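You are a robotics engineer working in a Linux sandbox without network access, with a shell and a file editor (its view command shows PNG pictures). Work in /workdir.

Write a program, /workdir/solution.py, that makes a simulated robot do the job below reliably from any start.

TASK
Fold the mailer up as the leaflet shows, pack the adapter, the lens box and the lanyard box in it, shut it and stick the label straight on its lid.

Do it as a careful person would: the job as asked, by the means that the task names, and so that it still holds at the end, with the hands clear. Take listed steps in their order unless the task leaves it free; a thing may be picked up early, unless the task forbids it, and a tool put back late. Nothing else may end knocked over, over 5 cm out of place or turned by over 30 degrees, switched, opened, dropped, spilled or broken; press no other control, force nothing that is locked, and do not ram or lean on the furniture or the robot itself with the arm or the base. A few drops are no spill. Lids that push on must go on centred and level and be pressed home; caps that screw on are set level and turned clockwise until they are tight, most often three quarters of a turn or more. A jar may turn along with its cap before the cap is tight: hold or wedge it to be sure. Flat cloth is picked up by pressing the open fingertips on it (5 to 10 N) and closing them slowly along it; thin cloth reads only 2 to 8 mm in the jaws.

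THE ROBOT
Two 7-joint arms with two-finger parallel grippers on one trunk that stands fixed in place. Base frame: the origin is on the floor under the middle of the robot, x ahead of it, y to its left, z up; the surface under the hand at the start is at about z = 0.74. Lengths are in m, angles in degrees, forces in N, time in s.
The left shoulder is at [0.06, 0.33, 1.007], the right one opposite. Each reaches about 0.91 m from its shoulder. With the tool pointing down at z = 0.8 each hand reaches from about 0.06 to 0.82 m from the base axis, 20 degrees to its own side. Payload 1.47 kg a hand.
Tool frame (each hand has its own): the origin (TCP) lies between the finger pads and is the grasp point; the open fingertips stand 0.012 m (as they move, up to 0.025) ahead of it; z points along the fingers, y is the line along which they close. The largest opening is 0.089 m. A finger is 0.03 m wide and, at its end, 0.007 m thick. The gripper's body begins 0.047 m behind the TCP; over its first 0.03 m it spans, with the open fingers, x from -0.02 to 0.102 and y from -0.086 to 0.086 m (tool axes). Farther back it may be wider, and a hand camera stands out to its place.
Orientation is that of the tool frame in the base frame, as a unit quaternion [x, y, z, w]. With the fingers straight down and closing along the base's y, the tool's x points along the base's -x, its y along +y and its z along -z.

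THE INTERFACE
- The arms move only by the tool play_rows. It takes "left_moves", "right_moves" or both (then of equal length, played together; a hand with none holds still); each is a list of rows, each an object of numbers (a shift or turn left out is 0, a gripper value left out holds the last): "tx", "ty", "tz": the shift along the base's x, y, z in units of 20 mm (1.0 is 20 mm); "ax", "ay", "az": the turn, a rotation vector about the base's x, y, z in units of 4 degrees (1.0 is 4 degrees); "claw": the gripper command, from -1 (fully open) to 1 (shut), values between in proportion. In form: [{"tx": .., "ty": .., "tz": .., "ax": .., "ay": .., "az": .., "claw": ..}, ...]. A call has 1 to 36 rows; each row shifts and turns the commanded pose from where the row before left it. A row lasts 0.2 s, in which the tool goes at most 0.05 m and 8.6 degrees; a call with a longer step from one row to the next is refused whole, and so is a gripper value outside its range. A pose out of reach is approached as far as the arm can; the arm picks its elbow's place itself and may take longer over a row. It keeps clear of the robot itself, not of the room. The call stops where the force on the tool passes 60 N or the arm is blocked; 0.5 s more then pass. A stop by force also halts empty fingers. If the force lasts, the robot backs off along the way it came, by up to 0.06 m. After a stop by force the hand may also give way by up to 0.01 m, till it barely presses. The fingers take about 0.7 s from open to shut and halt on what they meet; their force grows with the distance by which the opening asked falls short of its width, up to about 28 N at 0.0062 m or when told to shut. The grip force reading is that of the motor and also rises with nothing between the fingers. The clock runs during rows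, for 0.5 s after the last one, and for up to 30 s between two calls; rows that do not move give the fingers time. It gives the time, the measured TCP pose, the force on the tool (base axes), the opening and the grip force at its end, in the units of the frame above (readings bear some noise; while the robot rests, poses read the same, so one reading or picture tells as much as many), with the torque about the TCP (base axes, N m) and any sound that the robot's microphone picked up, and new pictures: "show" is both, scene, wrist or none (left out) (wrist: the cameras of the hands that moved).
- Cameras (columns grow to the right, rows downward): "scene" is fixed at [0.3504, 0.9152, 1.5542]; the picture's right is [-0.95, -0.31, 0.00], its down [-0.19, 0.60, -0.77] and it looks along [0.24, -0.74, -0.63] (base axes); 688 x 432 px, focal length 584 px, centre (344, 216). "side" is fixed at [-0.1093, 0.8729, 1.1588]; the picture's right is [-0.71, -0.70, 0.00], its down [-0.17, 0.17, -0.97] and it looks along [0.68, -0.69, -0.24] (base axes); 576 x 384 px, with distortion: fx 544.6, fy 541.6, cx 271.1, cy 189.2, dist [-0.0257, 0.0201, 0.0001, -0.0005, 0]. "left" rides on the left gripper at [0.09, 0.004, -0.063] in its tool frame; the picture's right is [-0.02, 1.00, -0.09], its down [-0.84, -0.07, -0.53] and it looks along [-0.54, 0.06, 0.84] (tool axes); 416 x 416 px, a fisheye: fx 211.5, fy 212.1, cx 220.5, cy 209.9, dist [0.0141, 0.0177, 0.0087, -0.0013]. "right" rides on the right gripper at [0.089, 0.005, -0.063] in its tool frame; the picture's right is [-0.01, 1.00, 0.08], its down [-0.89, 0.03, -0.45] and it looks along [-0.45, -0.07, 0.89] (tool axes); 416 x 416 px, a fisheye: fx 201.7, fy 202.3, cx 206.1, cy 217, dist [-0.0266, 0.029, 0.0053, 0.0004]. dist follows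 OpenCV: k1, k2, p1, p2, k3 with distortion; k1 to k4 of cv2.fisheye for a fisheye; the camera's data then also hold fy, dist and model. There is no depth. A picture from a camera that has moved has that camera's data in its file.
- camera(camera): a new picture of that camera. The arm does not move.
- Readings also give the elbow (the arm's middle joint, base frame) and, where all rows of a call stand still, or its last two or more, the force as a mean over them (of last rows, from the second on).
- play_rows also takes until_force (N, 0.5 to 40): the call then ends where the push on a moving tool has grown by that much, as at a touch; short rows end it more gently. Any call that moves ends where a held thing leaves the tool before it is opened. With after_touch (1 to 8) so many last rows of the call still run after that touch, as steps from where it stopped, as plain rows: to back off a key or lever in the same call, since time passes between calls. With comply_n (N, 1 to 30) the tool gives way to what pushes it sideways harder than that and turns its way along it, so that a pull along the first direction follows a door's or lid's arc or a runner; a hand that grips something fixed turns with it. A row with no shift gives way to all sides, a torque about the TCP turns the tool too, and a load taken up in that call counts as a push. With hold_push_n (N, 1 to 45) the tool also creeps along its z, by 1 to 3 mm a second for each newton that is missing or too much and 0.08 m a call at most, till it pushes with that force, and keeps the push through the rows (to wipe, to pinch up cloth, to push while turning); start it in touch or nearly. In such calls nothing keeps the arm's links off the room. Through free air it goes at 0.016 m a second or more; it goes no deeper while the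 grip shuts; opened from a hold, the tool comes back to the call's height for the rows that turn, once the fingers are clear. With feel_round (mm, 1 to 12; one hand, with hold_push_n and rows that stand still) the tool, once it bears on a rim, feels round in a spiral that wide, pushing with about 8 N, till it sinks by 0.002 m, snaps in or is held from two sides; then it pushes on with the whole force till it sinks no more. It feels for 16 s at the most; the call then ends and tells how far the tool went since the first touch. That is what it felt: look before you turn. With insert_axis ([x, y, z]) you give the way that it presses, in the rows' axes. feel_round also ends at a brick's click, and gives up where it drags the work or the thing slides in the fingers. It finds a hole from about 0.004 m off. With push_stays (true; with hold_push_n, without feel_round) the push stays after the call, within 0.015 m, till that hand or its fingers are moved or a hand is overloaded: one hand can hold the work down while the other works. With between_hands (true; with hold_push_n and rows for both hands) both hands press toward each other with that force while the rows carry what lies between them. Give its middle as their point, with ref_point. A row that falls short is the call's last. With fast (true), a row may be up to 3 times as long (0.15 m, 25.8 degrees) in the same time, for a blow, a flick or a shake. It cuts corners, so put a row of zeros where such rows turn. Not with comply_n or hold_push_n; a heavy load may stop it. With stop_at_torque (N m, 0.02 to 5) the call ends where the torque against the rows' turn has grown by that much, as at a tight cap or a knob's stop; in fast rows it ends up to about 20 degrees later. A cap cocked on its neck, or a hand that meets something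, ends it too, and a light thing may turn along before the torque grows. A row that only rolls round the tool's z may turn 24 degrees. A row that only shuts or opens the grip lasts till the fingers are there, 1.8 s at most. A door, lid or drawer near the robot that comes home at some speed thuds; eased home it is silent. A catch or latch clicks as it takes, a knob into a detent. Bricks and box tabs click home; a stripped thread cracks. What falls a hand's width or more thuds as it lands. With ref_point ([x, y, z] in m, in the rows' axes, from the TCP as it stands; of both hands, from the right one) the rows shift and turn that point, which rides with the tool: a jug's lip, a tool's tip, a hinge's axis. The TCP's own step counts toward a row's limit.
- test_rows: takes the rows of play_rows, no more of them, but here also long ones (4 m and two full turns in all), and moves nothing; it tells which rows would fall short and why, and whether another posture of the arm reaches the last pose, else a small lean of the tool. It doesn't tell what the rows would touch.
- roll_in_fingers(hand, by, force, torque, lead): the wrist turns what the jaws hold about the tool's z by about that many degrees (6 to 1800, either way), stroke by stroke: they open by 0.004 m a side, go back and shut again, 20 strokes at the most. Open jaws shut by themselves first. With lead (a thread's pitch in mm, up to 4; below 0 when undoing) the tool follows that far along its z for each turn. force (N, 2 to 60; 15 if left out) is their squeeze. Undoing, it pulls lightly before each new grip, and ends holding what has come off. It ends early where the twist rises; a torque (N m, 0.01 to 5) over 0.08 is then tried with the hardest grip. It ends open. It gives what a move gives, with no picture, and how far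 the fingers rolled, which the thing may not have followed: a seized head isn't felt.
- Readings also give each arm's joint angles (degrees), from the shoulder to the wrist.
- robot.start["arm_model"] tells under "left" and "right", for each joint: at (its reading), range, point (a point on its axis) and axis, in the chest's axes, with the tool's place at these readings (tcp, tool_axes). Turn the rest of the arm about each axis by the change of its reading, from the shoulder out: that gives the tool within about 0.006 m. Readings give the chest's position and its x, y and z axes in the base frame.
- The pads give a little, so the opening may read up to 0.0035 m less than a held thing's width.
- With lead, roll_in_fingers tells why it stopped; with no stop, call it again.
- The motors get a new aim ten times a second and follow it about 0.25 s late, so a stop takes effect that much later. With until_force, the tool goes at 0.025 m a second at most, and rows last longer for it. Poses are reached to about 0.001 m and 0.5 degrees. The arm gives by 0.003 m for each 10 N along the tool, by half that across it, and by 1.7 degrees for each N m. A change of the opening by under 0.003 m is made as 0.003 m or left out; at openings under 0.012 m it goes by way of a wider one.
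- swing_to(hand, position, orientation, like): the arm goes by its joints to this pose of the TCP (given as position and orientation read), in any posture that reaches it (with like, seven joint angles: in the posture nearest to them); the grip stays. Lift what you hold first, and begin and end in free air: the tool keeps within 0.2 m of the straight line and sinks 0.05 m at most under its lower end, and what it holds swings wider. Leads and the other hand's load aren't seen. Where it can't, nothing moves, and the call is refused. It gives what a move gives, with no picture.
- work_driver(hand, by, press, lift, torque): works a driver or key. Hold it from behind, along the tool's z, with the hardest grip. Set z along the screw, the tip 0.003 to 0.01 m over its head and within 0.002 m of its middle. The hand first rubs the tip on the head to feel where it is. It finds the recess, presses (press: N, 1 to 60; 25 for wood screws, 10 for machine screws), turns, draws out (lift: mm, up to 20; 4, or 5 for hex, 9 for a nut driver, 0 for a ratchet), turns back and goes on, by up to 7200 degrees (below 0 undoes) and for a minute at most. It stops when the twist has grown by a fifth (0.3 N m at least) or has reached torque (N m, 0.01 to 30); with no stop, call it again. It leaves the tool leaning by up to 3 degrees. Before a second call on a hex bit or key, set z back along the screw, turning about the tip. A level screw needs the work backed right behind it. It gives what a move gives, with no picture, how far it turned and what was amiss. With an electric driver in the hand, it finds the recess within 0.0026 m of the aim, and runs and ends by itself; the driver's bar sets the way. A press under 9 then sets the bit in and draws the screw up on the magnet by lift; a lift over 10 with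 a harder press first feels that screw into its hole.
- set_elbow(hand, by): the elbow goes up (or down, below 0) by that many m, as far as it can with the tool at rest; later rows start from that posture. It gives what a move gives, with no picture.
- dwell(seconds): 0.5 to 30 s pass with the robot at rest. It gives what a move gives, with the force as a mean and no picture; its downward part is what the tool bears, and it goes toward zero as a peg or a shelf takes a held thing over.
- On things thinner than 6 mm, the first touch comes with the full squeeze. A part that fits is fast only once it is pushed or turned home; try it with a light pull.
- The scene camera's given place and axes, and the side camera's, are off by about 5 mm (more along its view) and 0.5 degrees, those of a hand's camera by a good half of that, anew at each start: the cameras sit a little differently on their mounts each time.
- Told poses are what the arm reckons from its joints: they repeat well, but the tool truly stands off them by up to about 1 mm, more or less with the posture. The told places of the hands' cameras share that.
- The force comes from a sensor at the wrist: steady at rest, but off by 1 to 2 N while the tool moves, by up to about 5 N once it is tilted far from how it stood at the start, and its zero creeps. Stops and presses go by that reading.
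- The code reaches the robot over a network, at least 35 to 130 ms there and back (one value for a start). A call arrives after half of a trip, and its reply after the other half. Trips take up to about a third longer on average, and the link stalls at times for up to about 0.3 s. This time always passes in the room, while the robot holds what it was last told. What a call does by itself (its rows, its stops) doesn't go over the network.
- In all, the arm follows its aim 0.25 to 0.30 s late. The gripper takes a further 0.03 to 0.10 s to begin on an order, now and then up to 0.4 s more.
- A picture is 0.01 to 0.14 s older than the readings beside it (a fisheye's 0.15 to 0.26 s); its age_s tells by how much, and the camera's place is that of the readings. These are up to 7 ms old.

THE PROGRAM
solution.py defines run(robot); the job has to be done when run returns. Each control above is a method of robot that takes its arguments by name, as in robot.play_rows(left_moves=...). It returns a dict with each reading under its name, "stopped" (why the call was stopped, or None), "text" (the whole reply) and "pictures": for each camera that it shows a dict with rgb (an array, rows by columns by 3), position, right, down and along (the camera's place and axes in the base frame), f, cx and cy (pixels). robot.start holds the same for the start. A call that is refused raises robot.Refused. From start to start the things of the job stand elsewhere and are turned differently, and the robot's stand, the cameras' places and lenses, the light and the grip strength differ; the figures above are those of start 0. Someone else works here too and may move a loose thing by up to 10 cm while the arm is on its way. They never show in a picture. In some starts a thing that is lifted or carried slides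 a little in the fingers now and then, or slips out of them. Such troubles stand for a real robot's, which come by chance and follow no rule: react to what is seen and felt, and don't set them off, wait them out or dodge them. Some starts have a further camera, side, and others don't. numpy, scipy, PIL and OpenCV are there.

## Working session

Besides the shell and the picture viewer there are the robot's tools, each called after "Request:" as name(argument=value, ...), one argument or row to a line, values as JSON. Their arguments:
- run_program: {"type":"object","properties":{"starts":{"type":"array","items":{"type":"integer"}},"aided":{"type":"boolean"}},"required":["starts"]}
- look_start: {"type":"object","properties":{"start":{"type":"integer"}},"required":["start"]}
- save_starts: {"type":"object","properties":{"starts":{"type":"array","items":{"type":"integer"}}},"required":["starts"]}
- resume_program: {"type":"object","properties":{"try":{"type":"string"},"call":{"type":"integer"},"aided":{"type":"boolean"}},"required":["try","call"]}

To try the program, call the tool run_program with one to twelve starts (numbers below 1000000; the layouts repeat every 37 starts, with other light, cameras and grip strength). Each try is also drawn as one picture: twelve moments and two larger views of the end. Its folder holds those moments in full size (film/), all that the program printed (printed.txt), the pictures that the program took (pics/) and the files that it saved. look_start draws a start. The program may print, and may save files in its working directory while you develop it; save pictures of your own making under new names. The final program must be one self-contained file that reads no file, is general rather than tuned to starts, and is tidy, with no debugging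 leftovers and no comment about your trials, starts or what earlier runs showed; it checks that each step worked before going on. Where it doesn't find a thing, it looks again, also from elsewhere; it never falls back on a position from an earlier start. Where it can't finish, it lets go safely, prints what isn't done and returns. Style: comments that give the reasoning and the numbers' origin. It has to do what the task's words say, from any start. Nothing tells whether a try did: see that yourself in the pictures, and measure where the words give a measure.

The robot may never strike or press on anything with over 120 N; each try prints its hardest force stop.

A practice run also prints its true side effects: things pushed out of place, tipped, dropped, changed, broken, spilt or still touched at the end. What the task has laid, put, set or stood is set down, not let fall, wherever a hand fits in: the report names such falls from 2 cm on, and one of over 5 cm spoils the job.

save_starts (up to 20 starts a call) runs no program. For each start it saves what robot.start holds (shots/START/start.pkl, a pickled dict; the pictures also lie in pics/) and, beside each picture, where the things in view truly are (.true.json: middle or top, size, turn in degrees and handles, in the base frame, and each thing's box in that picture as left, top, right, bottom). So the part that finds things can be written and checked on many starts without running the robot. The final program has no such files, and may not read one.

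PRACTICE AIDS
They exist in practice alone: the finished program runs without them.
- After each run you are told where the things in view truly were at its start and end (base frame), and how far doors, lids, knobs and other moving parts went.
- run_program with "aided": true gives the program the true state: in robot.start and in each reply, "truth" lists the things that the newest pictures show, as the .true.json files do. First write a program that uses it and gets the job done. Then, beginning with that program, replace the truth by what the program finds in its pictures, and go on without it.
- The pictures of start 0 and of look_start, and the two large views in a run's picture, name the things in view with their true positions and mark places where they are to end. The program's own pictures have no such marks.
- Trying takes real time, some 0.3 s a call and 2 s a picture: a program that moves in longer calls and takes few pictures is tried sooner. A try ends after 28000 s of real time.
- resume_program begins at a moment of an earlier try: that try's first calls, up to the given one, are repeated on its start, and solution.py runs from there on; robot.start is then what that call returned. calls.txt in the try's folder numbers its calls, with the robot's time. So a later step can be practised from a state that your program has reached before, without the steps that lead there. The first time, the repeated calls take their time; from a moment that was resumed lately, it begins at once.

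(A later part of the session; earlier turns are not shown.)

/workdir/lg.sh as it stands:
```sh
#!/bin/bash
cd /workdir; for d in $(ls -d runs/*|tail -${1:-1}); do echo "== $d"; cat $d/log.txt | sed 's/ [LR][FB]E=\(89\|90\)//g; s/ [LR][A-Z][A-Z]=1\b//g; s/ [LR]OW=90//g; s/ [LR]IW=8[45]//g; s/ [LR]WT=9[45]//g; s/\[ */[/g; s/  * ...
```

Request:
run_program(
  starts=[8,14,31,35,44],
  aided=true,
)

```text
start 8: the program ran to its end; ended at 124 s after 87 calls; force stops 0; side effects: none; picture: runs/063_start8/film.png
truly, at the start (base frame, m): mailer middle [0.529, -0.221, 0.75], turned -71.0 degrees; adapter middle [0.579, 0.084, 0.765], turned 52.0 degrees; mailer inside top [0.533, -0.22, 0.751], turned -71.0 degrees; lens box middle [0.631, 0.14, 0.763], turned -168.0 degrees; lanyard box middle [0.707, 0.195, 0.761], turned -129.0 degrees; label middle [0.44, -0.524, 0.824], turned -122.0 degrees; mailer right front ear middle [0.495, -0.349, 0.75], turned to -0.0 degrees (shut 90.0, open 0.0); mailer front wall middle [0.458, -0.246, 0.75], turned to 0.0 degrees (shut 90.0, open 0.0); mailer right outer wall middle [0.569, -0.337, 0.75], turned to -0.0 degrees (shut 90.0, open 0.0); mailer right wall top middle [0.58, -0.367, 0.75], turned to -0.0 degrees (shut 90.0, open 0.0); label feeder middle [0.485, -0.552, 0.786], turned -122.0 degrees; mailer right inner wall middle [0.59, -0.397, 0.75], turned to -0.0 degrees (shut 90.0, open 0.0); mailer left front ear middle [0.423, -0.141, 0.75], turned to -0.0 degrees (shut 90.0, open 0.0); mailer right back ear middle [0.635, -0.301, 0.75], turned to 0.0 degrees (shut 90.0, open 0.0); mailer back wall middle [0.601, -0.196, 0.75], turned to -0.0 degrees (shut 90.0, open 0.0); mailer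 left outer wall middle [0.489, -0.105, 0.75], turned to -0.0 degrees (shut 90.0, open 0.0)
truly, at the end (base frame, m): mailer middle [0.529, -0.221, 0.75], turned -71.0 degrees; adapter middle [0.579, 0.084, 0.765], turned 52.0 degrees; mailer inside top [0.533, -0.22, 0.751], turned -71.0 degrees; lens box middle [0.631, 0.14, 0.763], turned -168.0 degrees; lanyard box middle [0.707, 0.195, 0.761], turned -129.0 degrees; label middle [0.44, -0.524, 0.824], turned -122.0 degrees; label feeder middle [0.485, -0.552, 0.786], turned -122.0 degrees; mailer right front ear middle [0.495, -0.349, 0.75], turned to -0.0 degrees (shut 90.0, open 0.0); mailer right inner wall middle [0.59, -0.397, 0.75], turned to -0.0 degrees (shut 90.0, open 0.0); mailer right wall top middle [0.58, -0.367, 0.75], turned to -0.0 degrees (shut 90.0, open 0.0); mailer right outer wall middle [0.569, -0.337, 0.75], turned to -0.0 degrees (shut 90.0, open 0.0); mailer front wall middle [0.458, -0.246, 0.75], turned to 0.0 degrees (shut 90.0, open 0.0); mailer right back ear middle [0.635, -0.301, 0.75], turned to 0.0 degrees (shut 90.0, open 0.0); mailer left front ear middle [0.423, -0.141, 0.75], turned to -0.0 degrees (shut 90.0, open 0.0); picking tray middle [0.641, 0.126, 0.753], turned -41.0 degrees; mailer back wall middle [0.601, -0.196, 0.75], turned to -0.0 degrees (shut 90.0, open 0.0)
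truly, parts that move: mailer right front ear turns from 90 (shut) to 0 (open) degrees: -0 at the start, -0 to -0 on the way, -0 at the end; mailer front wall turns from 90 (shut) to 0 (open) degrees: 0 at the start, 0 to 0 on the way, 0 at the end; mailer right outer wall turns from 90 (shut) to 0 (open) degrees: -0 at the start, -0 to -0 on the way, -0 at the end; mailer right wall top turns from 90 (shut) to 0 (open) degrees: -0 at the start, -0 to -0 on the way, -0 at the end; mailer right inner wall turns from 90 (shut) to 0 (open) degrees: -0 at the start, -0 to -0 on the way, -0 at the end; mailer left front ear turns from 90 (shut) to 0 (open) degrees: -0 at the start, -0 to -0 on the way, -0 at the end; mailer right back ear turns from 90 (shut) to 0 (open) degrees: 0 at the start, 0 to 0 on the way, 0 at the end; mailer back wall turns from 90 (shut) to 0 (open) degrees: -0 at the start, -0 to -0 on the way, -0 at the end

start 14: the program ran to its end; ended at 130 s after 90 calls; force stops 0; side effects: none; picture: runs/063_start14/film.png
truly, at the start (base frame, m): mailer middle [0.706, -0.222, 0.742], turned 121.0 degrees; adapter middle [0.815, 0.02, 0.758], turned -32.0 degrees; mailer inside top [0.703, -0.224, 0.744], turned 121.0 degrees; lens box middle [0.72, 0.102, 0.755], turned 145.0 degrees; lanyard box middle [0.685, 0.149, 0.755], turned 147.0 degrees; label middle [0.589, -0.518, 0.816], turned -73.0 degrees; mailer tuck flap middle [0.519, -0.337, 0.742], turned to -0.0 degrees (shut 90.0, open 0.0); mailer lid middle [0.579, -0.3, 0.742], turned to -0.0 degrees (shut 90.0, open 0.0); label feeder middle [0.639, -0.502, 0.778], turned -73.0 degrees; mailer left lid wing middle [0.633, -0.388, 0.742], turned to 0.0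 degrees (shut 90.0, open 0.0); mailer right lid wing middle [0.525, -0.212, 0.742], turned to 0.0 degrees (shut 90.0, open 0.0); mailer back wall middle [0.642, -0.262, 0.742], turned to -0.0 degrees (shut 90.0, open 0.0); mailer left back ear middle [0.701, -0.355, 0.742], turned to 0.0 degrees (shut 90.0, open 0.0); mailer right back ear middle [0.586, -0.167, 0.742], turned to 0.0 degrees (shut 90.0, open 0.0); mailer left outer wall middle [0.77, -0.327, 0.742], turned to -0.0 degrees (shut 90.0, open 0.0); mailer right outer wall middle [0.642, -0.118, 0.742], turned to -0.0 degrees (shut 90.0, open 0.0)
truly, at the end (base frame, m): mailer middle [0.706, -0.222, 0.742], turned 121.0 degrees; adapter middle [0.815, 0.02, 0.758], turned -32.0 degrees; mailer inside top [0.703, -0.224, 0.744], turned 121.0 degrees; lens box middle [0.72, 0.102, 0.755], turned 145.0 degrees; lanyard box middle [0.685, 0.149, 0.755], turned 147.0 degrees; label middle [0.589, -0.518, 0.816], turned -73.0 degrees; label feeder middle [0.639, -0.502, 0.778], turned -73.0 degrees; mailer left lid wing middle [0.633, -0.388, 0.742], turned to 0.0 degrees (shut 90.0, open 0.0); mailer tuck flap middle [0.519, -0.337, 0.742], turned to -0.0 degrees (shut 90.0, open 0.0); mailer lid middle [0.579, -0.3, 0.742], turned to -0.0 degrees (shut 90.0, open 0.0); mailer left back ear middle [0.701, -0.355, 0.742], turned to 0.0 degrees (shut 90.0, open 0.0); mailer back wall middle [0.642, -0.262, 0.742], turned to -0.0 degrees (shut 90.0, open 0.0); mailer left inner wall middle [0.803, -0.381, 0.742], turned to -0.0 degrees (shut 90.0, open 0.0); mailer left wall top middle [0.787, -0.355, 0.742], turned to -0.0 degrees (shut 90.0, open 0.0); mailer left outer wall middle [0.77, -0.327, 0.742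], turned to -0.0 degrees (shut 90.0, open 0.0); mailer right lid wing middle [0.525, -0.212, 0.742], turned to 0.0 degrees (shut 90.0, open 0.0)
truly, parts that move: mailer tuck flap turns from 90 (shut) to 0 (open) degrees: -0 at the start, -0 to -0 on the way, -0 at the end; mailer lid turns from 90 (shut) to 0 (open) degrees: -0 at the start, -0 to -0 on the way, -0 at the end; mailer left lid wing turns from 90 (shut) to 0 (open) degrees: 0 at the start, 0 to 0 on the way, 0 at the end; mailer right lid wing turns from 90 (shut) to 0 (open) degrees: 0 at the start, 0 to 0 on the way, 0 at the end; mailer back wall turns from 90 (shut) to 0 (open) degrees: -0 at the start, -0 to -0 on the way, -0 at the end; mailer left back ear turns from 90 (shut) to 0 (open) degrees: 0 at the start, 0 to 0 on the way, 0 at the end; mailer right back ear turns from 90 (shut) to 0 (open) degrees: 0 at the start, 0 to 0 on the way, 0 at the end; mailer left outer wall turns from 90 (shut) to 0 (open) degrees: -0 at the start, -0 to -0 on the way, -0 at the end

start 31: the program ran to its end; ended at 119 s after 87 calls; force stops 0; side effects: none; picture: runs/063_start31/film.png
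truly, at the start (base frame, m): mailer middle [0.469, 0.052, 0.746], turned -90.0 degrees; adapter middle [0.519, 0.421, 0.763], turned -13.0 degrees; mailer inside top [0.473, 0.052, 0.748], turned -90.0 degrees; lens box middle [0.423, 0.389, 0.76], turned 154.0 degrees; lanyard box middle [0.604, 0.48, 0.758], turned 66.0 degrees; label middle [0.527, -0.247, 0.82], turned -69.0 degrees; picking tray middle [0.536, 0.425, 0.75], turned -67.0 degrees; mailer left inner wall middle [0.469, 0.239, 0.746], turned to -0.0 degrees (shut 90.0, open 0.0); mailer right outer wall middle [0.469, -0.07, 0.746], turned to -0.0 degrees (shut 90.0, open 0.0); mailer right front ear middle [0.395, -0.058, 0.746], turned to -0.0 degrees (shut 90.0, open 0.0); mailer right wall top middle [0.469, -0.103, 0.746], turned to -0.0 degrees (shut 90.0, open 0.0); mailer right back ear middle [0.543, -0.058, 0.746], turned to 0.0 degrees (shut 90.0, open 0.0); mailer front wall middle [0.394, 0.052, 0.746], turned to 0.0 degrees (shut 90.0, open 0.0); mailer back wall middle [0.545, 0.052, 0.746], turned to -0.0 degrees (shut 90.0, open 0.0); mailer right inner wall middle [0.469, -0.134, 0.746], turned to -0.0 degrees (shut 90.0, open 0.0); mailer left wall top middle [0.469, 0.207, 0.746], turned to -0.0 degrees (shut 90.0, open 0.0)
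truly, at the end (base frame, m): mailer middle [0.469, 0.052, 0.746], turned -90.0 degrees; adapter middle [0.519, 0.421, 0.763], turned -13.0 degrees; mailer inside top [0.473, 0.052, 0.748], turned -90.0 degrees; lens box middle [0.423, 0.389, 0.76], turned 154.0 degrees; lanyard box middle [0.604, 0.48, 0.758], turned 66.0 degrees; label middle [0.527, -0.247, 0.82], turned -69.0 degrees; label feeder middle [0.577, -0.228, 0.782], turned -69.0 degrees; mailer right inner wall middle [0.469, -0.134, 0.746], turned to -0.0 degrees (shut 90.0, open 0.0); mailer right wall top middle [0.469, -0.103, 0.746], turned to -0.0 degrees (shut 90.0, open 0.0); mailer right outer wall middle [0.469, -0.07, 0.746], turned to -0.0 degrees (shut 90.0, open 0.0); mailer right front ear middle [0.395, -0.058, 0.746], turned to -0.0 degrees (shut 90.0, open 0.0); mailer right back ear middle [0.543, -0.058, 0.746], turned to 0.0 degrees (shut 90.0, open 0.0); picking tray middle [0.536, 0.425, 0.75], turned -67.0 degrees; mailer left inner wall middle [0.469, 0.239, 0.746], turned to -0.0 degrees (shut 90.0, open 0.0); mailer left wall top middle [0.469, 0.207, 0.746], turned to -0.0 degrees (shut 90.0, open 0.0); mailer right lid wing middle [0.618, -0.051, 0.746], turned to 0.0 degrees (shut 90.0, open 0.0)
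truly, parts that move: mailer left inner wall turns from 90 (shut) to 0 (open) degrees: -0 at the start, -0 to -0 on the way, -0 at the end; mailer right outer wall turns from 90 (shut) to 0 (open) degrees: -0 at the start, -0 to -0 on the way, -0 at the end; mailer right front ear turns from 90 (shut) to 0 (open) degrees: -0 at the start, -0 to -0 on the way, -0 at the end; mailer right wall top turns from 90 (shut) to 0 (open) degrees: -0 at the start, -0 to -0 on the way, -0 at the end; mailer right back ear turns from 90 (shut) to 0 (open) degrees: 0 at the start, 0 to 0 on the way, 0 at the end; mailer front wall turns from 90 (shut) to 0 (open) degrees: 0 at the start, 0 to 0 on the way, 0 at the end; mailer back wall turns from 90 (shut) to 0 (open) degrees: -0 at the start, -0 to -0 on the way, -0 at the end; mailer right inner wall turns from 90 (shut) to 0 (open) degrees: -0 at the start, -0 to -0 on the way, -0 at the end

start 35: the program ran to its end; ended at 119 s after 86 calls; force stops 0; side effects: none; picture: runs/063_start35/film.png
truly, at the start (base frame, m): mailer middle [0.489, -0.04, 0.739], turned -76.0 degrees; adapter middle [0.519, 0.426, 0.755], turned 21.0 degrees; mailer inside top [0.493, -0.039, 0.741], turned -76.0 degrees; lens box middle [0.563, 0.35, 0.753], turned 6.0 degrees; lanyard box middle [0.586, 0.26, 0.751], turned 24.0 degrees; label middle [0.481, -0.373, 0.813], turned -79.0 degrees; mailer right front ear middle [0.444, -0.165, 0.739], turned to -0.0 degrees (shut 90.0, open 0.0); mailer front wall middle [0.416, -0.058, 0.739], turned to 0.0 degrees (shut 90.0, open 0.0); mailer right outer wall middle [0.518, -0.159, 0.739], turned to -0.0 degrees (shut 90.0, open 0.0); mailer right wall top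 middle [0.526, -0.191, 0.739], turned to -0.0 degrees (shut 90.0, open 0.0); mailer right inner wall middle [0.534, -0.221, 0.739], turned to -0.0 degrees (shut 90.0, open 0.0); mailer right back ear middle [0.587, -0.129, 0.739], turned to 0.0 degrees (shut 90.0, open 0.0); mailer back wall middle [0.562, -0.022, 0.739], turned to -0.0 degrees (shut 90.0, open 0.0); mailer left front ear middle [0.39, 0.049, 0.739], turned to -0.0 degrees (shut 90.0, open 0.0); mailer left outer wall middle [0.459, 0.079, 0.739], turned to -0.0 degrees (shut 90.0, open 0.0); mailer right lid wing middle [0.658, -0.104, 0.739], turned to 0.0 degrees (shut 90.0, open 0.0)
truly, at the end (base frame, m): mailer middle [0.489, -0.04, 0.739], turned -76.0 degrees; adapter middle [0.519, 0.426, 0.755], turned 21.0 degrees; mailer inside top [0.493, -0.039, 0.741], turned -76.0 degrees; lens box middle [0.563, 0.35, 0.753], turned 6.0 degrees; lanyard box middle [0.586, 0.26, 0.751], turned 24.0 degrees; label middle [0.481, -0.373, 0.813], turned -79.0 degrees; label feeder middle [0.533, -0.363, 0.775], turned -79.0 degrees; mailer right inner wall middle [0.534, -0.221, 0.739], turned to -0.0 degrees (shut 90.0, open 0.0); mailer right wall top middle [0.526, -0.191, 0.739], turned to -0.0 degrees (shut 90.0, open 0.0); mailer right front ear middle [0.444, -0.165, 0.739], turned to -0.0 degrees (shut 90.0, open 0.0); picking tray middle [0.548, 0.356, 0.743], turned -161.0 degrees; mailer right outer wall middle [0.518, -0.159, 0.739], turned to -0.0 degrees (shut 90.0, open 0.0); mailer left inner wall middle [0.444, 0.141, 0.739], turned to -0.0 degrees (shut 90.0, open 0.0); mailer right back ear middle [0.587, -0.129, 0.739], turned to 0.0 degrees (shut 90.0, open 0.0); mailer left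 wall top middle [0.451, 0.11, 0.739], turned to -0.0 degrees (shut 90.0, open 0.0); mailer front wall middle [0.416, -0.058, 0.739], turned to 0.0 degrees (shut 90.0, open 0.0)
truly, parts that move: mailer right front ear turns from 90 (shut) to 0 (open) degrees: -0 at the start, -0 to -0 on the way, -0 at the end; mailer front wall turns from 90 (shut) to 0 (open) degrees: 0 at the start, 0 to 0 on the way, 0 at the end; mailer right outer wall turns from 90 (shut) to 0 (open) degrees: -0 at the start, -0 to -0 on the way, -0 at the end; mailer right wall top turns from 90 (shut) to 0 (open) degrees: -0 at the start, -0 to -0 on the way, -0 at the end; mailer right inner wall turns from 90 (shut) to 0 (open) degrees: -0 at the start, -0 to -0 on the way, -0 at the end; mailer right back ear turns from 90 (shut) to 0 (open) degrees: 0 at the start, 0 to 0 on the way, 0 at the end; mailer back wall turns from 90 (shut) to 0 (open) degrees: -0 at the start, -0 to -0 on the way, -0 at the end; mailer left front ear turns from 90 (shut) to 0 (open) degrees: -0 at the start, -0 to -0 on the way, -0 at the end

start 44: the program ran to its end; ended at 126 s after 87 calls; force stops 0; side effects: none; picture: runs/063_start44/film.png
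truly, at the start (base frame, m): mailer middle [0.57, -0.02, 0.736], turned 135.0 degrees; adapter middle [0.515, 0.421, 0.753], turned -135.0 degrees; mailer inside top [0.567, -0.023, 0.737], turned 135.0 degrees; lens box middle [0.52, 0.325, 0.75], turned 32.0 degrees; lanyard box middle [0.548, 0.249, 0.748], turned -102.0 degrees; label middle [0.555, -0.272, 0.81], turned -109.0 degrees; mailer right inner wall middle [0.439, 0.112, 0.736], turned to -0.0 degrees (shut 90.0, open 0.0); picking tray middle [0.53, 0.348, 0.74], turned 179.0 degrees; mailer right wall top middle [0.461, 0.09, 0.736], turned to -0.0 degrees (shut 90.0, open 0.0); mailer right front ear middle [0.546, 0.11, 0.736], turned to -0.0 degrees (shut 90.0, open 0.0); mailer right outer wall middle [0.484, 0.067, 0.736], turned to -0.0 degrees (shut 90.0, open 0.0); mailer right back ear middle [0.44, 0.006, 0.736], turned to 0.0 degrees (shut 90.0, open 0.0); mailer right lid wing middle [0.392, -0.052, 0.736], turned to 0.0 degrees (shut 90.0, open 0.0); mailer lid middle [0.464, -0.125, 0.736], turned to -0.0 degrees (shut 90.0, open 0.0); mailer tuck flap middle [0.414, -0.175, 0.736], turned to -0.0 degrees (shut 90.0, open 0.0); mailer back wall middle [0.516, -0.074, 0.736], turned to -0.0 degrees (shut 90.0, open 0.0)
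truly, at the end (base frame, m): mailer middle [0.57, -0.02, 0.736], turned 135.0 degrees; adapter middle [0.515, 0.421, 0.753], turned -135.0 degrees; mailer inside top [0.567, -0.023, 0.737], turned 135.0 degrees; lens box middle [0.52, 0.325, 0.75], turned 32.0 degrees; lanyard box middle [0.548, 0.249, 0.748], turned -102.0 degrees; label middle [0.555, -0.272, 0.81], turned -109.0 degrees; mailer left lid wing middle [0.536, -0.198, 0.736], turned to 0.0 degrees (shut 90.0, open 0.0); label feeder middle [0.605, -0.29, 0.772], turned -109.0 degrees; mailer tuck flap middle [0.414, -0.175, 0.736], turned to -0.0 degrees (shut 90.0, open 0.0); mailer lid middle [0.464, -0.125, 0.736], turned to -0.0 degrees (shut 90.0, open 0.0); mailer left back ear middle [0.595, -0.151, 0.736], turned to 0.0 degrees (shut 90.0, open 0.0); mailer back wall middle [0.516, -0.074, 0.736], turned to -0.0 degrees (shut 90.0, open 0.0); mailer right lid wing middle [0.392, -0.052, 0.736], turned to 0.0 degrees (shut 90.0, open 0.0); mailer left outer wall middle [0.656, -0.108, 0.736], turned to -0.0 degrees (shut 90.0, open 0.0); mailer left inner wall middle [0.701, -0.153, 0.736], turned to -0.0 degrees (shut 90.0, open 0.0); picking tray middle [0.53, 0.348, 0.74], turned 179.0 degrees
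truly, parts that move: mailer right inner wall turns from 90 (shut) to 0 (open) degrees: -0 at the start, -0 to -0 on the way, -0 at the end; mailer right wall top turns from 90 (shut) to 0 (open) degrees: -0 at the start, -0 to -0 on the way, -0 at the end; mailer right front ear turns from 90 (shut) to 0 (open) degrees: -0 at the start, -0 to -0 on the way, -0 at the end; mailer right outer wall turns from 90 (shut) to 0 (open) degrees: -0 at the start, -0 to -0 on the way, -0 at the end; mailer right back ear turns from 90 (shut) to 0 (open) degrees: 0 at the start, 0 to 0 on the way, 0 at the end; mailer right lid wing turns from 90 (shut) to 0 (open) degrees: 0 at the start, 0 to 0 on the way, 0 at the end; mailer lid turns from 90 (shut) to 0 (open) degrees: -0 at the start, -0 to -0 on the way, -0 at the end; mailer tuck flap turns from 90 (shut) to 0 (open) degrees: -0 at the start, -0 to -0 on the way, -0 at the end
```

```bash
cd /workdir && ./lg.sh 5 | cut -c1-170
```

```text
== runs/063_start14
travel left [3.4 -41.5 22.4 153.9 4.2 37.6 21.4] [27. -38.5 -0.2 153.4 -20.9 39.7 40. ]
travel right [24.3 -29.1 -28.3 138.3 -14.2 68.6 4.4] [-8.4 -25.2 -0. 138.7 -0. 66.5 -8.4]
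 [13] play_rows: ['left hand out of reach, approached as far as the arm can: row 20 (row 20: the arm is stretched; short by 0.007 m and 4.0 degrees)']
travel left [59.8 64.7 -43.1 33.3 13.4 81.7 84.1] [50.1 101.6 34.8 35. 154. -92. -68.4]
refused left [59.8 64.7 -43.1 33.3 13.4 81.7 84.1] [50.1 101.6 34.8 35. 154. -92. -68.4]
 [14] play_rows: ['left hand out of reach, approached as far as the arm can: row 1 (row 1: the arm is stretched; short by 0.013 m and 6.0 degrees)']
 [17] play_rows: ['left hand out of reach, approached as far as the arm can: row 1 (row 1: the arm is stretched; short by 0.009 m and 6.0 degrees)']
travel left [53.7 70.5 -40.7 18.3 13.4 88.8 86. ] [46.8 73.6 -5. 35. -2.4 98.8 45.1]
refused left [53.7 70.5 -40.7 18.3 13.4 88.8 86. ] [46.8 73.6 -5. 35. -2.4 98.8 45.1]
 [18] play_rows: ['left hand out of reach, approached as far as the arm can: row 2 (row 2: the arm is stretched; short by 0.015 m and 8.0 degrees)']
travel left [32.7 60.2 -22.4 49.2 22.1 58.9 -8. ] [22.3 58.2 -0. 50.5 -0. 56.3 0. ]
 [30] play_rows: ['left hand out of reach, approached as far as the arm can: row 18 (row 18: the arm is stretched; short by 0.002 m and 7.0 degrees)']
travel left [35.6 79.2 -53.3 24.3 38. 64.2 46. ] [29.6 105.3 41.7 35. 158.6 -92. -119.7]
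refused left [35.6 79.2 -53.3 24.3 38. 64.2 46. ] [29.6 105.3 41.7 35. 158.6 -92. -119.7]
 [31] play_rows: ['left hand out of reach, approached as far as the arm can: row 1 (row 1: the arm is stretched; short by 0.004 m and 8.0 degrees)']
travel left [55.1 38.9 -44. 96.6 38.2 43.5 -23.4] [19. 30.1 -0. 98.6 -0. 36.3 -0. ]
 [40] play_rows: ['left hand out of reach, approached as far as the arm can: row 9 (row 9: the arm is stretched; short by 0.008 m and 7.0 degrees)']
travel left [15.7 71.2 -3.9 22.1 12. 93.3 55.4] [13.1 68.3 3.1 35. 8.3 88.4 68.8]
refused left [15.7 71.2 -3.9 22.1 12. 93.3 55.4] [13.1 68.3 3.1 35. 8.3 88.4 68.8]
travel left [-2.6 23.2 19.9 111.3 -13.4 32.5 9. ] [16.1 22. 0. 111.4 -0. 31.6 -0. ]
travel left [6.8 -26.1 -13.3 138.9 -6.5 66.6 -2.5] [-8.4 -25.2 0. 138.7 0. 66.5 -8.4]
travel right [-10.1 13.2 17.5 110.3 -7.1 47.2 10.8] [6.2 12.7 -0. 110.2 -1.5 47.1 7.1]
travel right [-29.7 41.2 15. 68.6 18.8 81. -112. ] [-20.5 40.7 0.1 67.6 28.1 83.9 -116.5]
[-36.8 4.6 -5.4 141.5 92.7 45.4 -137.4]
[-36.9 11.6 -7.8 135.1 95.9 51.5 -50.5]
[-45.1 32.9 -6.3 131.1 110.7 81.2 -73.7] 129.5
== runs/063_start31
travel right [6. -41. 19.6 154.3 1.7 37.1 23.2] [27.1 -38.5 -0.2 153.4 -20.9 39.8 40. ]
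travel left [-0.1 -42.9 25.7 154.2 9.3 37.6 17.6] [27.1 -38.5 -0.2 153.4 -20.9 39.8 40.1]
travel right [24.2 -29. -28.2 138.3 -14.2 68.3 4.2] [-8.4 -25.2 -0. 138.7 -0. 66.5 -8.4]
travel left [20.3 -3.3 13.6 129.4 -6.5 45.9 37.7] [34.1 -3.4 -0. 129.6 -7.8 45.8 39.1]
travel right [13.8 23.6 28.8 95.5 -12.4 64.2 136.1] [38.1 20.9 -0. 95.8 -0. 63.3 128.1]
travel right [14.6 -35. -3.7 165.3 126.2 8.2 -133.3] [51.6 -46.4 -42.9 178. 37.2 -25.2 -60.3]
refused right [14.6 -35. -3.7 165.3 126.2 8.2 -133.3] [51.6 -46.4 -42.9 178. 37.2 -25.2 -60.3]
[0.5 -22.3 4.5 166.9 141.7 23.7 -152. ]
travel right [33.1 -32.4 -34.7 159.1 140.8 9.6 -75.6] [0.7 -29. -0.3 163.8 125.4 21.9 -48.2]
[-6.6 -15.9 2.5 164.5 137.4 33.9 -65.2]
[-13.8 18.1 -3.5 165.4 141.9 87.2 -91.1] 118.9
== runs/063_start35
travel right [3.5 -42.1 22.1 154.4 4.5 37.3 21.1] [27.1 -38.5 -0.2 153.4 -20.9 39.8 40. ]
travel right [23.6 -29. -27.8 138.5 -14. 68. 4. ] [-8.4 -25.2 -0. 138.7 0. 66.5 -8.4]
travel left [27.3 9.1 14. 114.5 -11.7 49.7 48. ] [40.7 8.4 -0. 115.2 -8.6 49.1 45.9]
travel right [6.4 16.9 26.4 103.7 -8.4 61.5 125.6] [30. 15.1 0. 104. 0. 60.8 120. ]
 [73] play_rows: ["right hand out of reach, approached as far as the arm can: row 11 (row 11: the arm would meet the robot's body; short by 0.015 m and 6.0 degrees)"]
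travel right [-4. -46.6 -10.5 175.3 80.4 20.8 -110.2] [-17.4 -57.5 2.5 178. 82.7 23.4 -96.6]
refused right [-4. -46.6 -10.5 175.3 80.4 20.8 -110.2] [-17.4 -57.5 2.5 178. 82.7 23.4 -96.6]
 [74] play_rows: ["right hand out of reach, approached as far as the arm can: row 1 (row 1: the arm would meet the robot's body; short by 0.017 m and 6.0 degrees)"]
[-3.9 -46.5 -10.5 175.2 80.4 20.8 -110.2]
travel right [-8.9 -43.3 -15.7 173.3 98. 20.9 -34.9] [-25.9 -41.8 -0.1 173.8 100. 31.9 -32.4]
[-28.2 -24.3 -2. 172.4 116.9 39.2 -57.4]
[-35.9 17.9 -11.4 167.8 122.4 89.5 -92.8] 118.4
== runs/063_start44
travel right [4.3 -41.6 21.2 154.3 3.5 37.5 21.9] [27.1 -38.5 -0.2 153.4 -20.9 39.7 40.1]
travel left [3.8 -41.2 21.9 154.1 4.1 37.3 21.6] [27.1 -38.5 -0.2 153.4 -20.9 39.7 40. ]
travel right [23.9 -28.8 -27.9 138.2 -14. 68.3 4. ] [-8.4 -25.2 0. 138.7 -0. 66.5 -8.3]
travel left [20.9 13.4 21.8 109.8 -15. 51.1 50.6] [41.2 12.5 -0. 109.9 -8.5 50.4 46.2]
travel right [5.7 17.4 24.7 102.9 -8.4 61.5 123.5] [27.6 15.8 -0. 103.1 -0. 61.1 117.6]
travel right [10.2 -25. 13.1 160. -90.2 28.7 121.5] [24.4 -24.6 0. 160.3 -92.6 34.3 121.6]
[23.5 -11.9 2.2 159.5 -107.8 36.9 141.8]
travel right [5.3 -26.2 11.5 162.1 -107.7 28. -136.4] [17.7 -25.6 0.2 162.5 -107.5 33. -138.8]
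[17.3 -12.1 3.5 161.8 -120.5 39.3 -119.4]
[23.9 20.3 9.2 160.1 -128.6 86.5 -91.9] 126.0
== runs/063_start8
travel right [13.7 -27. -19. 138.6 -9.2 67.5 0.5] [-8.4 -25.2 -0. 138.7 -0. 66.5 -8.4]
 [12] play_rows: ['left hand out of reach, approached as far as the arm can: row 13 (row 13: the arm is stretched; short by 0.01 m and 2.0 degrees)']
travel left [43.7 63.3 5.7 21. -11.2 108.1 117.9] [45. 69.5 0.1 35. -0.1 97. 135.1]
refused left [43.7 63.3 5.7 21. -11.2 108.1 117.9] [45. 69.5 0.1 35. -0.1 97. 135.1]
 [13] play_rows: ['left hand out of reach, approached as far as the arm can: row 1 (row 1: the arm is stretched; short by 0.021 m and 5.0 degrees)']
travel left [-13.5 27.3 46.3 104.6 10.7 41.4 -70.1] [26.2 20.5 0.2 102.5 36.4 48.8 -86.1]
travel left [41.9 9.9 -16.5 129.5 6.3 26.1 -4.8] [25.4 9.5 -0. 129.3 -0. 26.2 0. ]
 [49] play_rows: ['left hand out of reach, approached as far as the arm can: row 8 (row 8: the arm is stretched; short by 0.004 m and 2.0 degrees)']
travel left [14.1 70.7 -2.1 21.8 -1.9 100.7 -20.3] [14.8 69.7 -2.1 35. -3.1 98.1 -25.3]
refused left [14.1 70.7 -2.1 21.8 -1.9 100.7 -20.3] [14.8 69.7 -2.1 35. -3.1 98.1 -25.3]
 [50] play_rows: ['left hand out of reach, approached as far as the arm can: row 1 (row 1: the arm is stretched; short by 0.017 m and 5.0 degrees)']
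 [53] play_rows: ['left hand out of reach, approached as far as the arm can: row 1 (row 1: the arm is stretched; short by 0.024 m and 0.0 degrees)']
travel left [5. -26. -11.8 138.6 -5.5 66.9 -3.2] [-8.4 -25.2 -0. 138.7 -0. 66.5 -8.4]
travel right [-4.4 10.9 15.6 110.1 -3.4 59.4 102.9] [10.3 10.5 -0. 110.2 -0. 59.2 100.3]
 [72] play_rows: ["right hand out of reach, approached as far as the arm can: row 21 (row 21: the arm would meet the robot's body; short by 0.025 m and 5.0 degrees)"]
travel right [127.9 66.1 -102. 175. 120.6 13.8 -54.3] [-29.9 -113. -20.6 178. -30.8 47.6 15.7]
[-7.9 -40.7 -31.4 177.7 -149.5 20.8 134.2]
 [78] play_rows: ["right hand out of reach, approached as far as the arm can: row 3 (row 3: the arm would meet the robot's body; short by 0.002 m and 6.0 degrees)"]
travel right [-23.2 -56.5 -12. 181. -132.5 14.9 137.6] [-32.9 -113. -3.7 178. -4.6 38.1 91.7]
refused right [-23.2 -56.5 -12. 181. -132.5 14.9 137.6] [-32.9 -113. -3.7 178. -4.6 38.1 91.7]
 [79] play_rows: ["right hand out of reach, approached as far as the arm can: row 11 (row 11: the arm would meet the robot's body; short by 0.02 m and 0.0 degrees)"]
[-2.6 -66.2 -65.9 180.3 -136.3 27.1 173.9]
 [82] play_rows: ["right hand out of reach, approached as far as the arm can: row 1 (row 1: the arm would meet the robot's body; short by 0.033 m and 8.0 degrees)"]
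[-2.7 -66.2 -65.7 180.3 -136.2 27.1 173.8] 123.7
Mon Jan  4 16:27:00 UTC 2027
```

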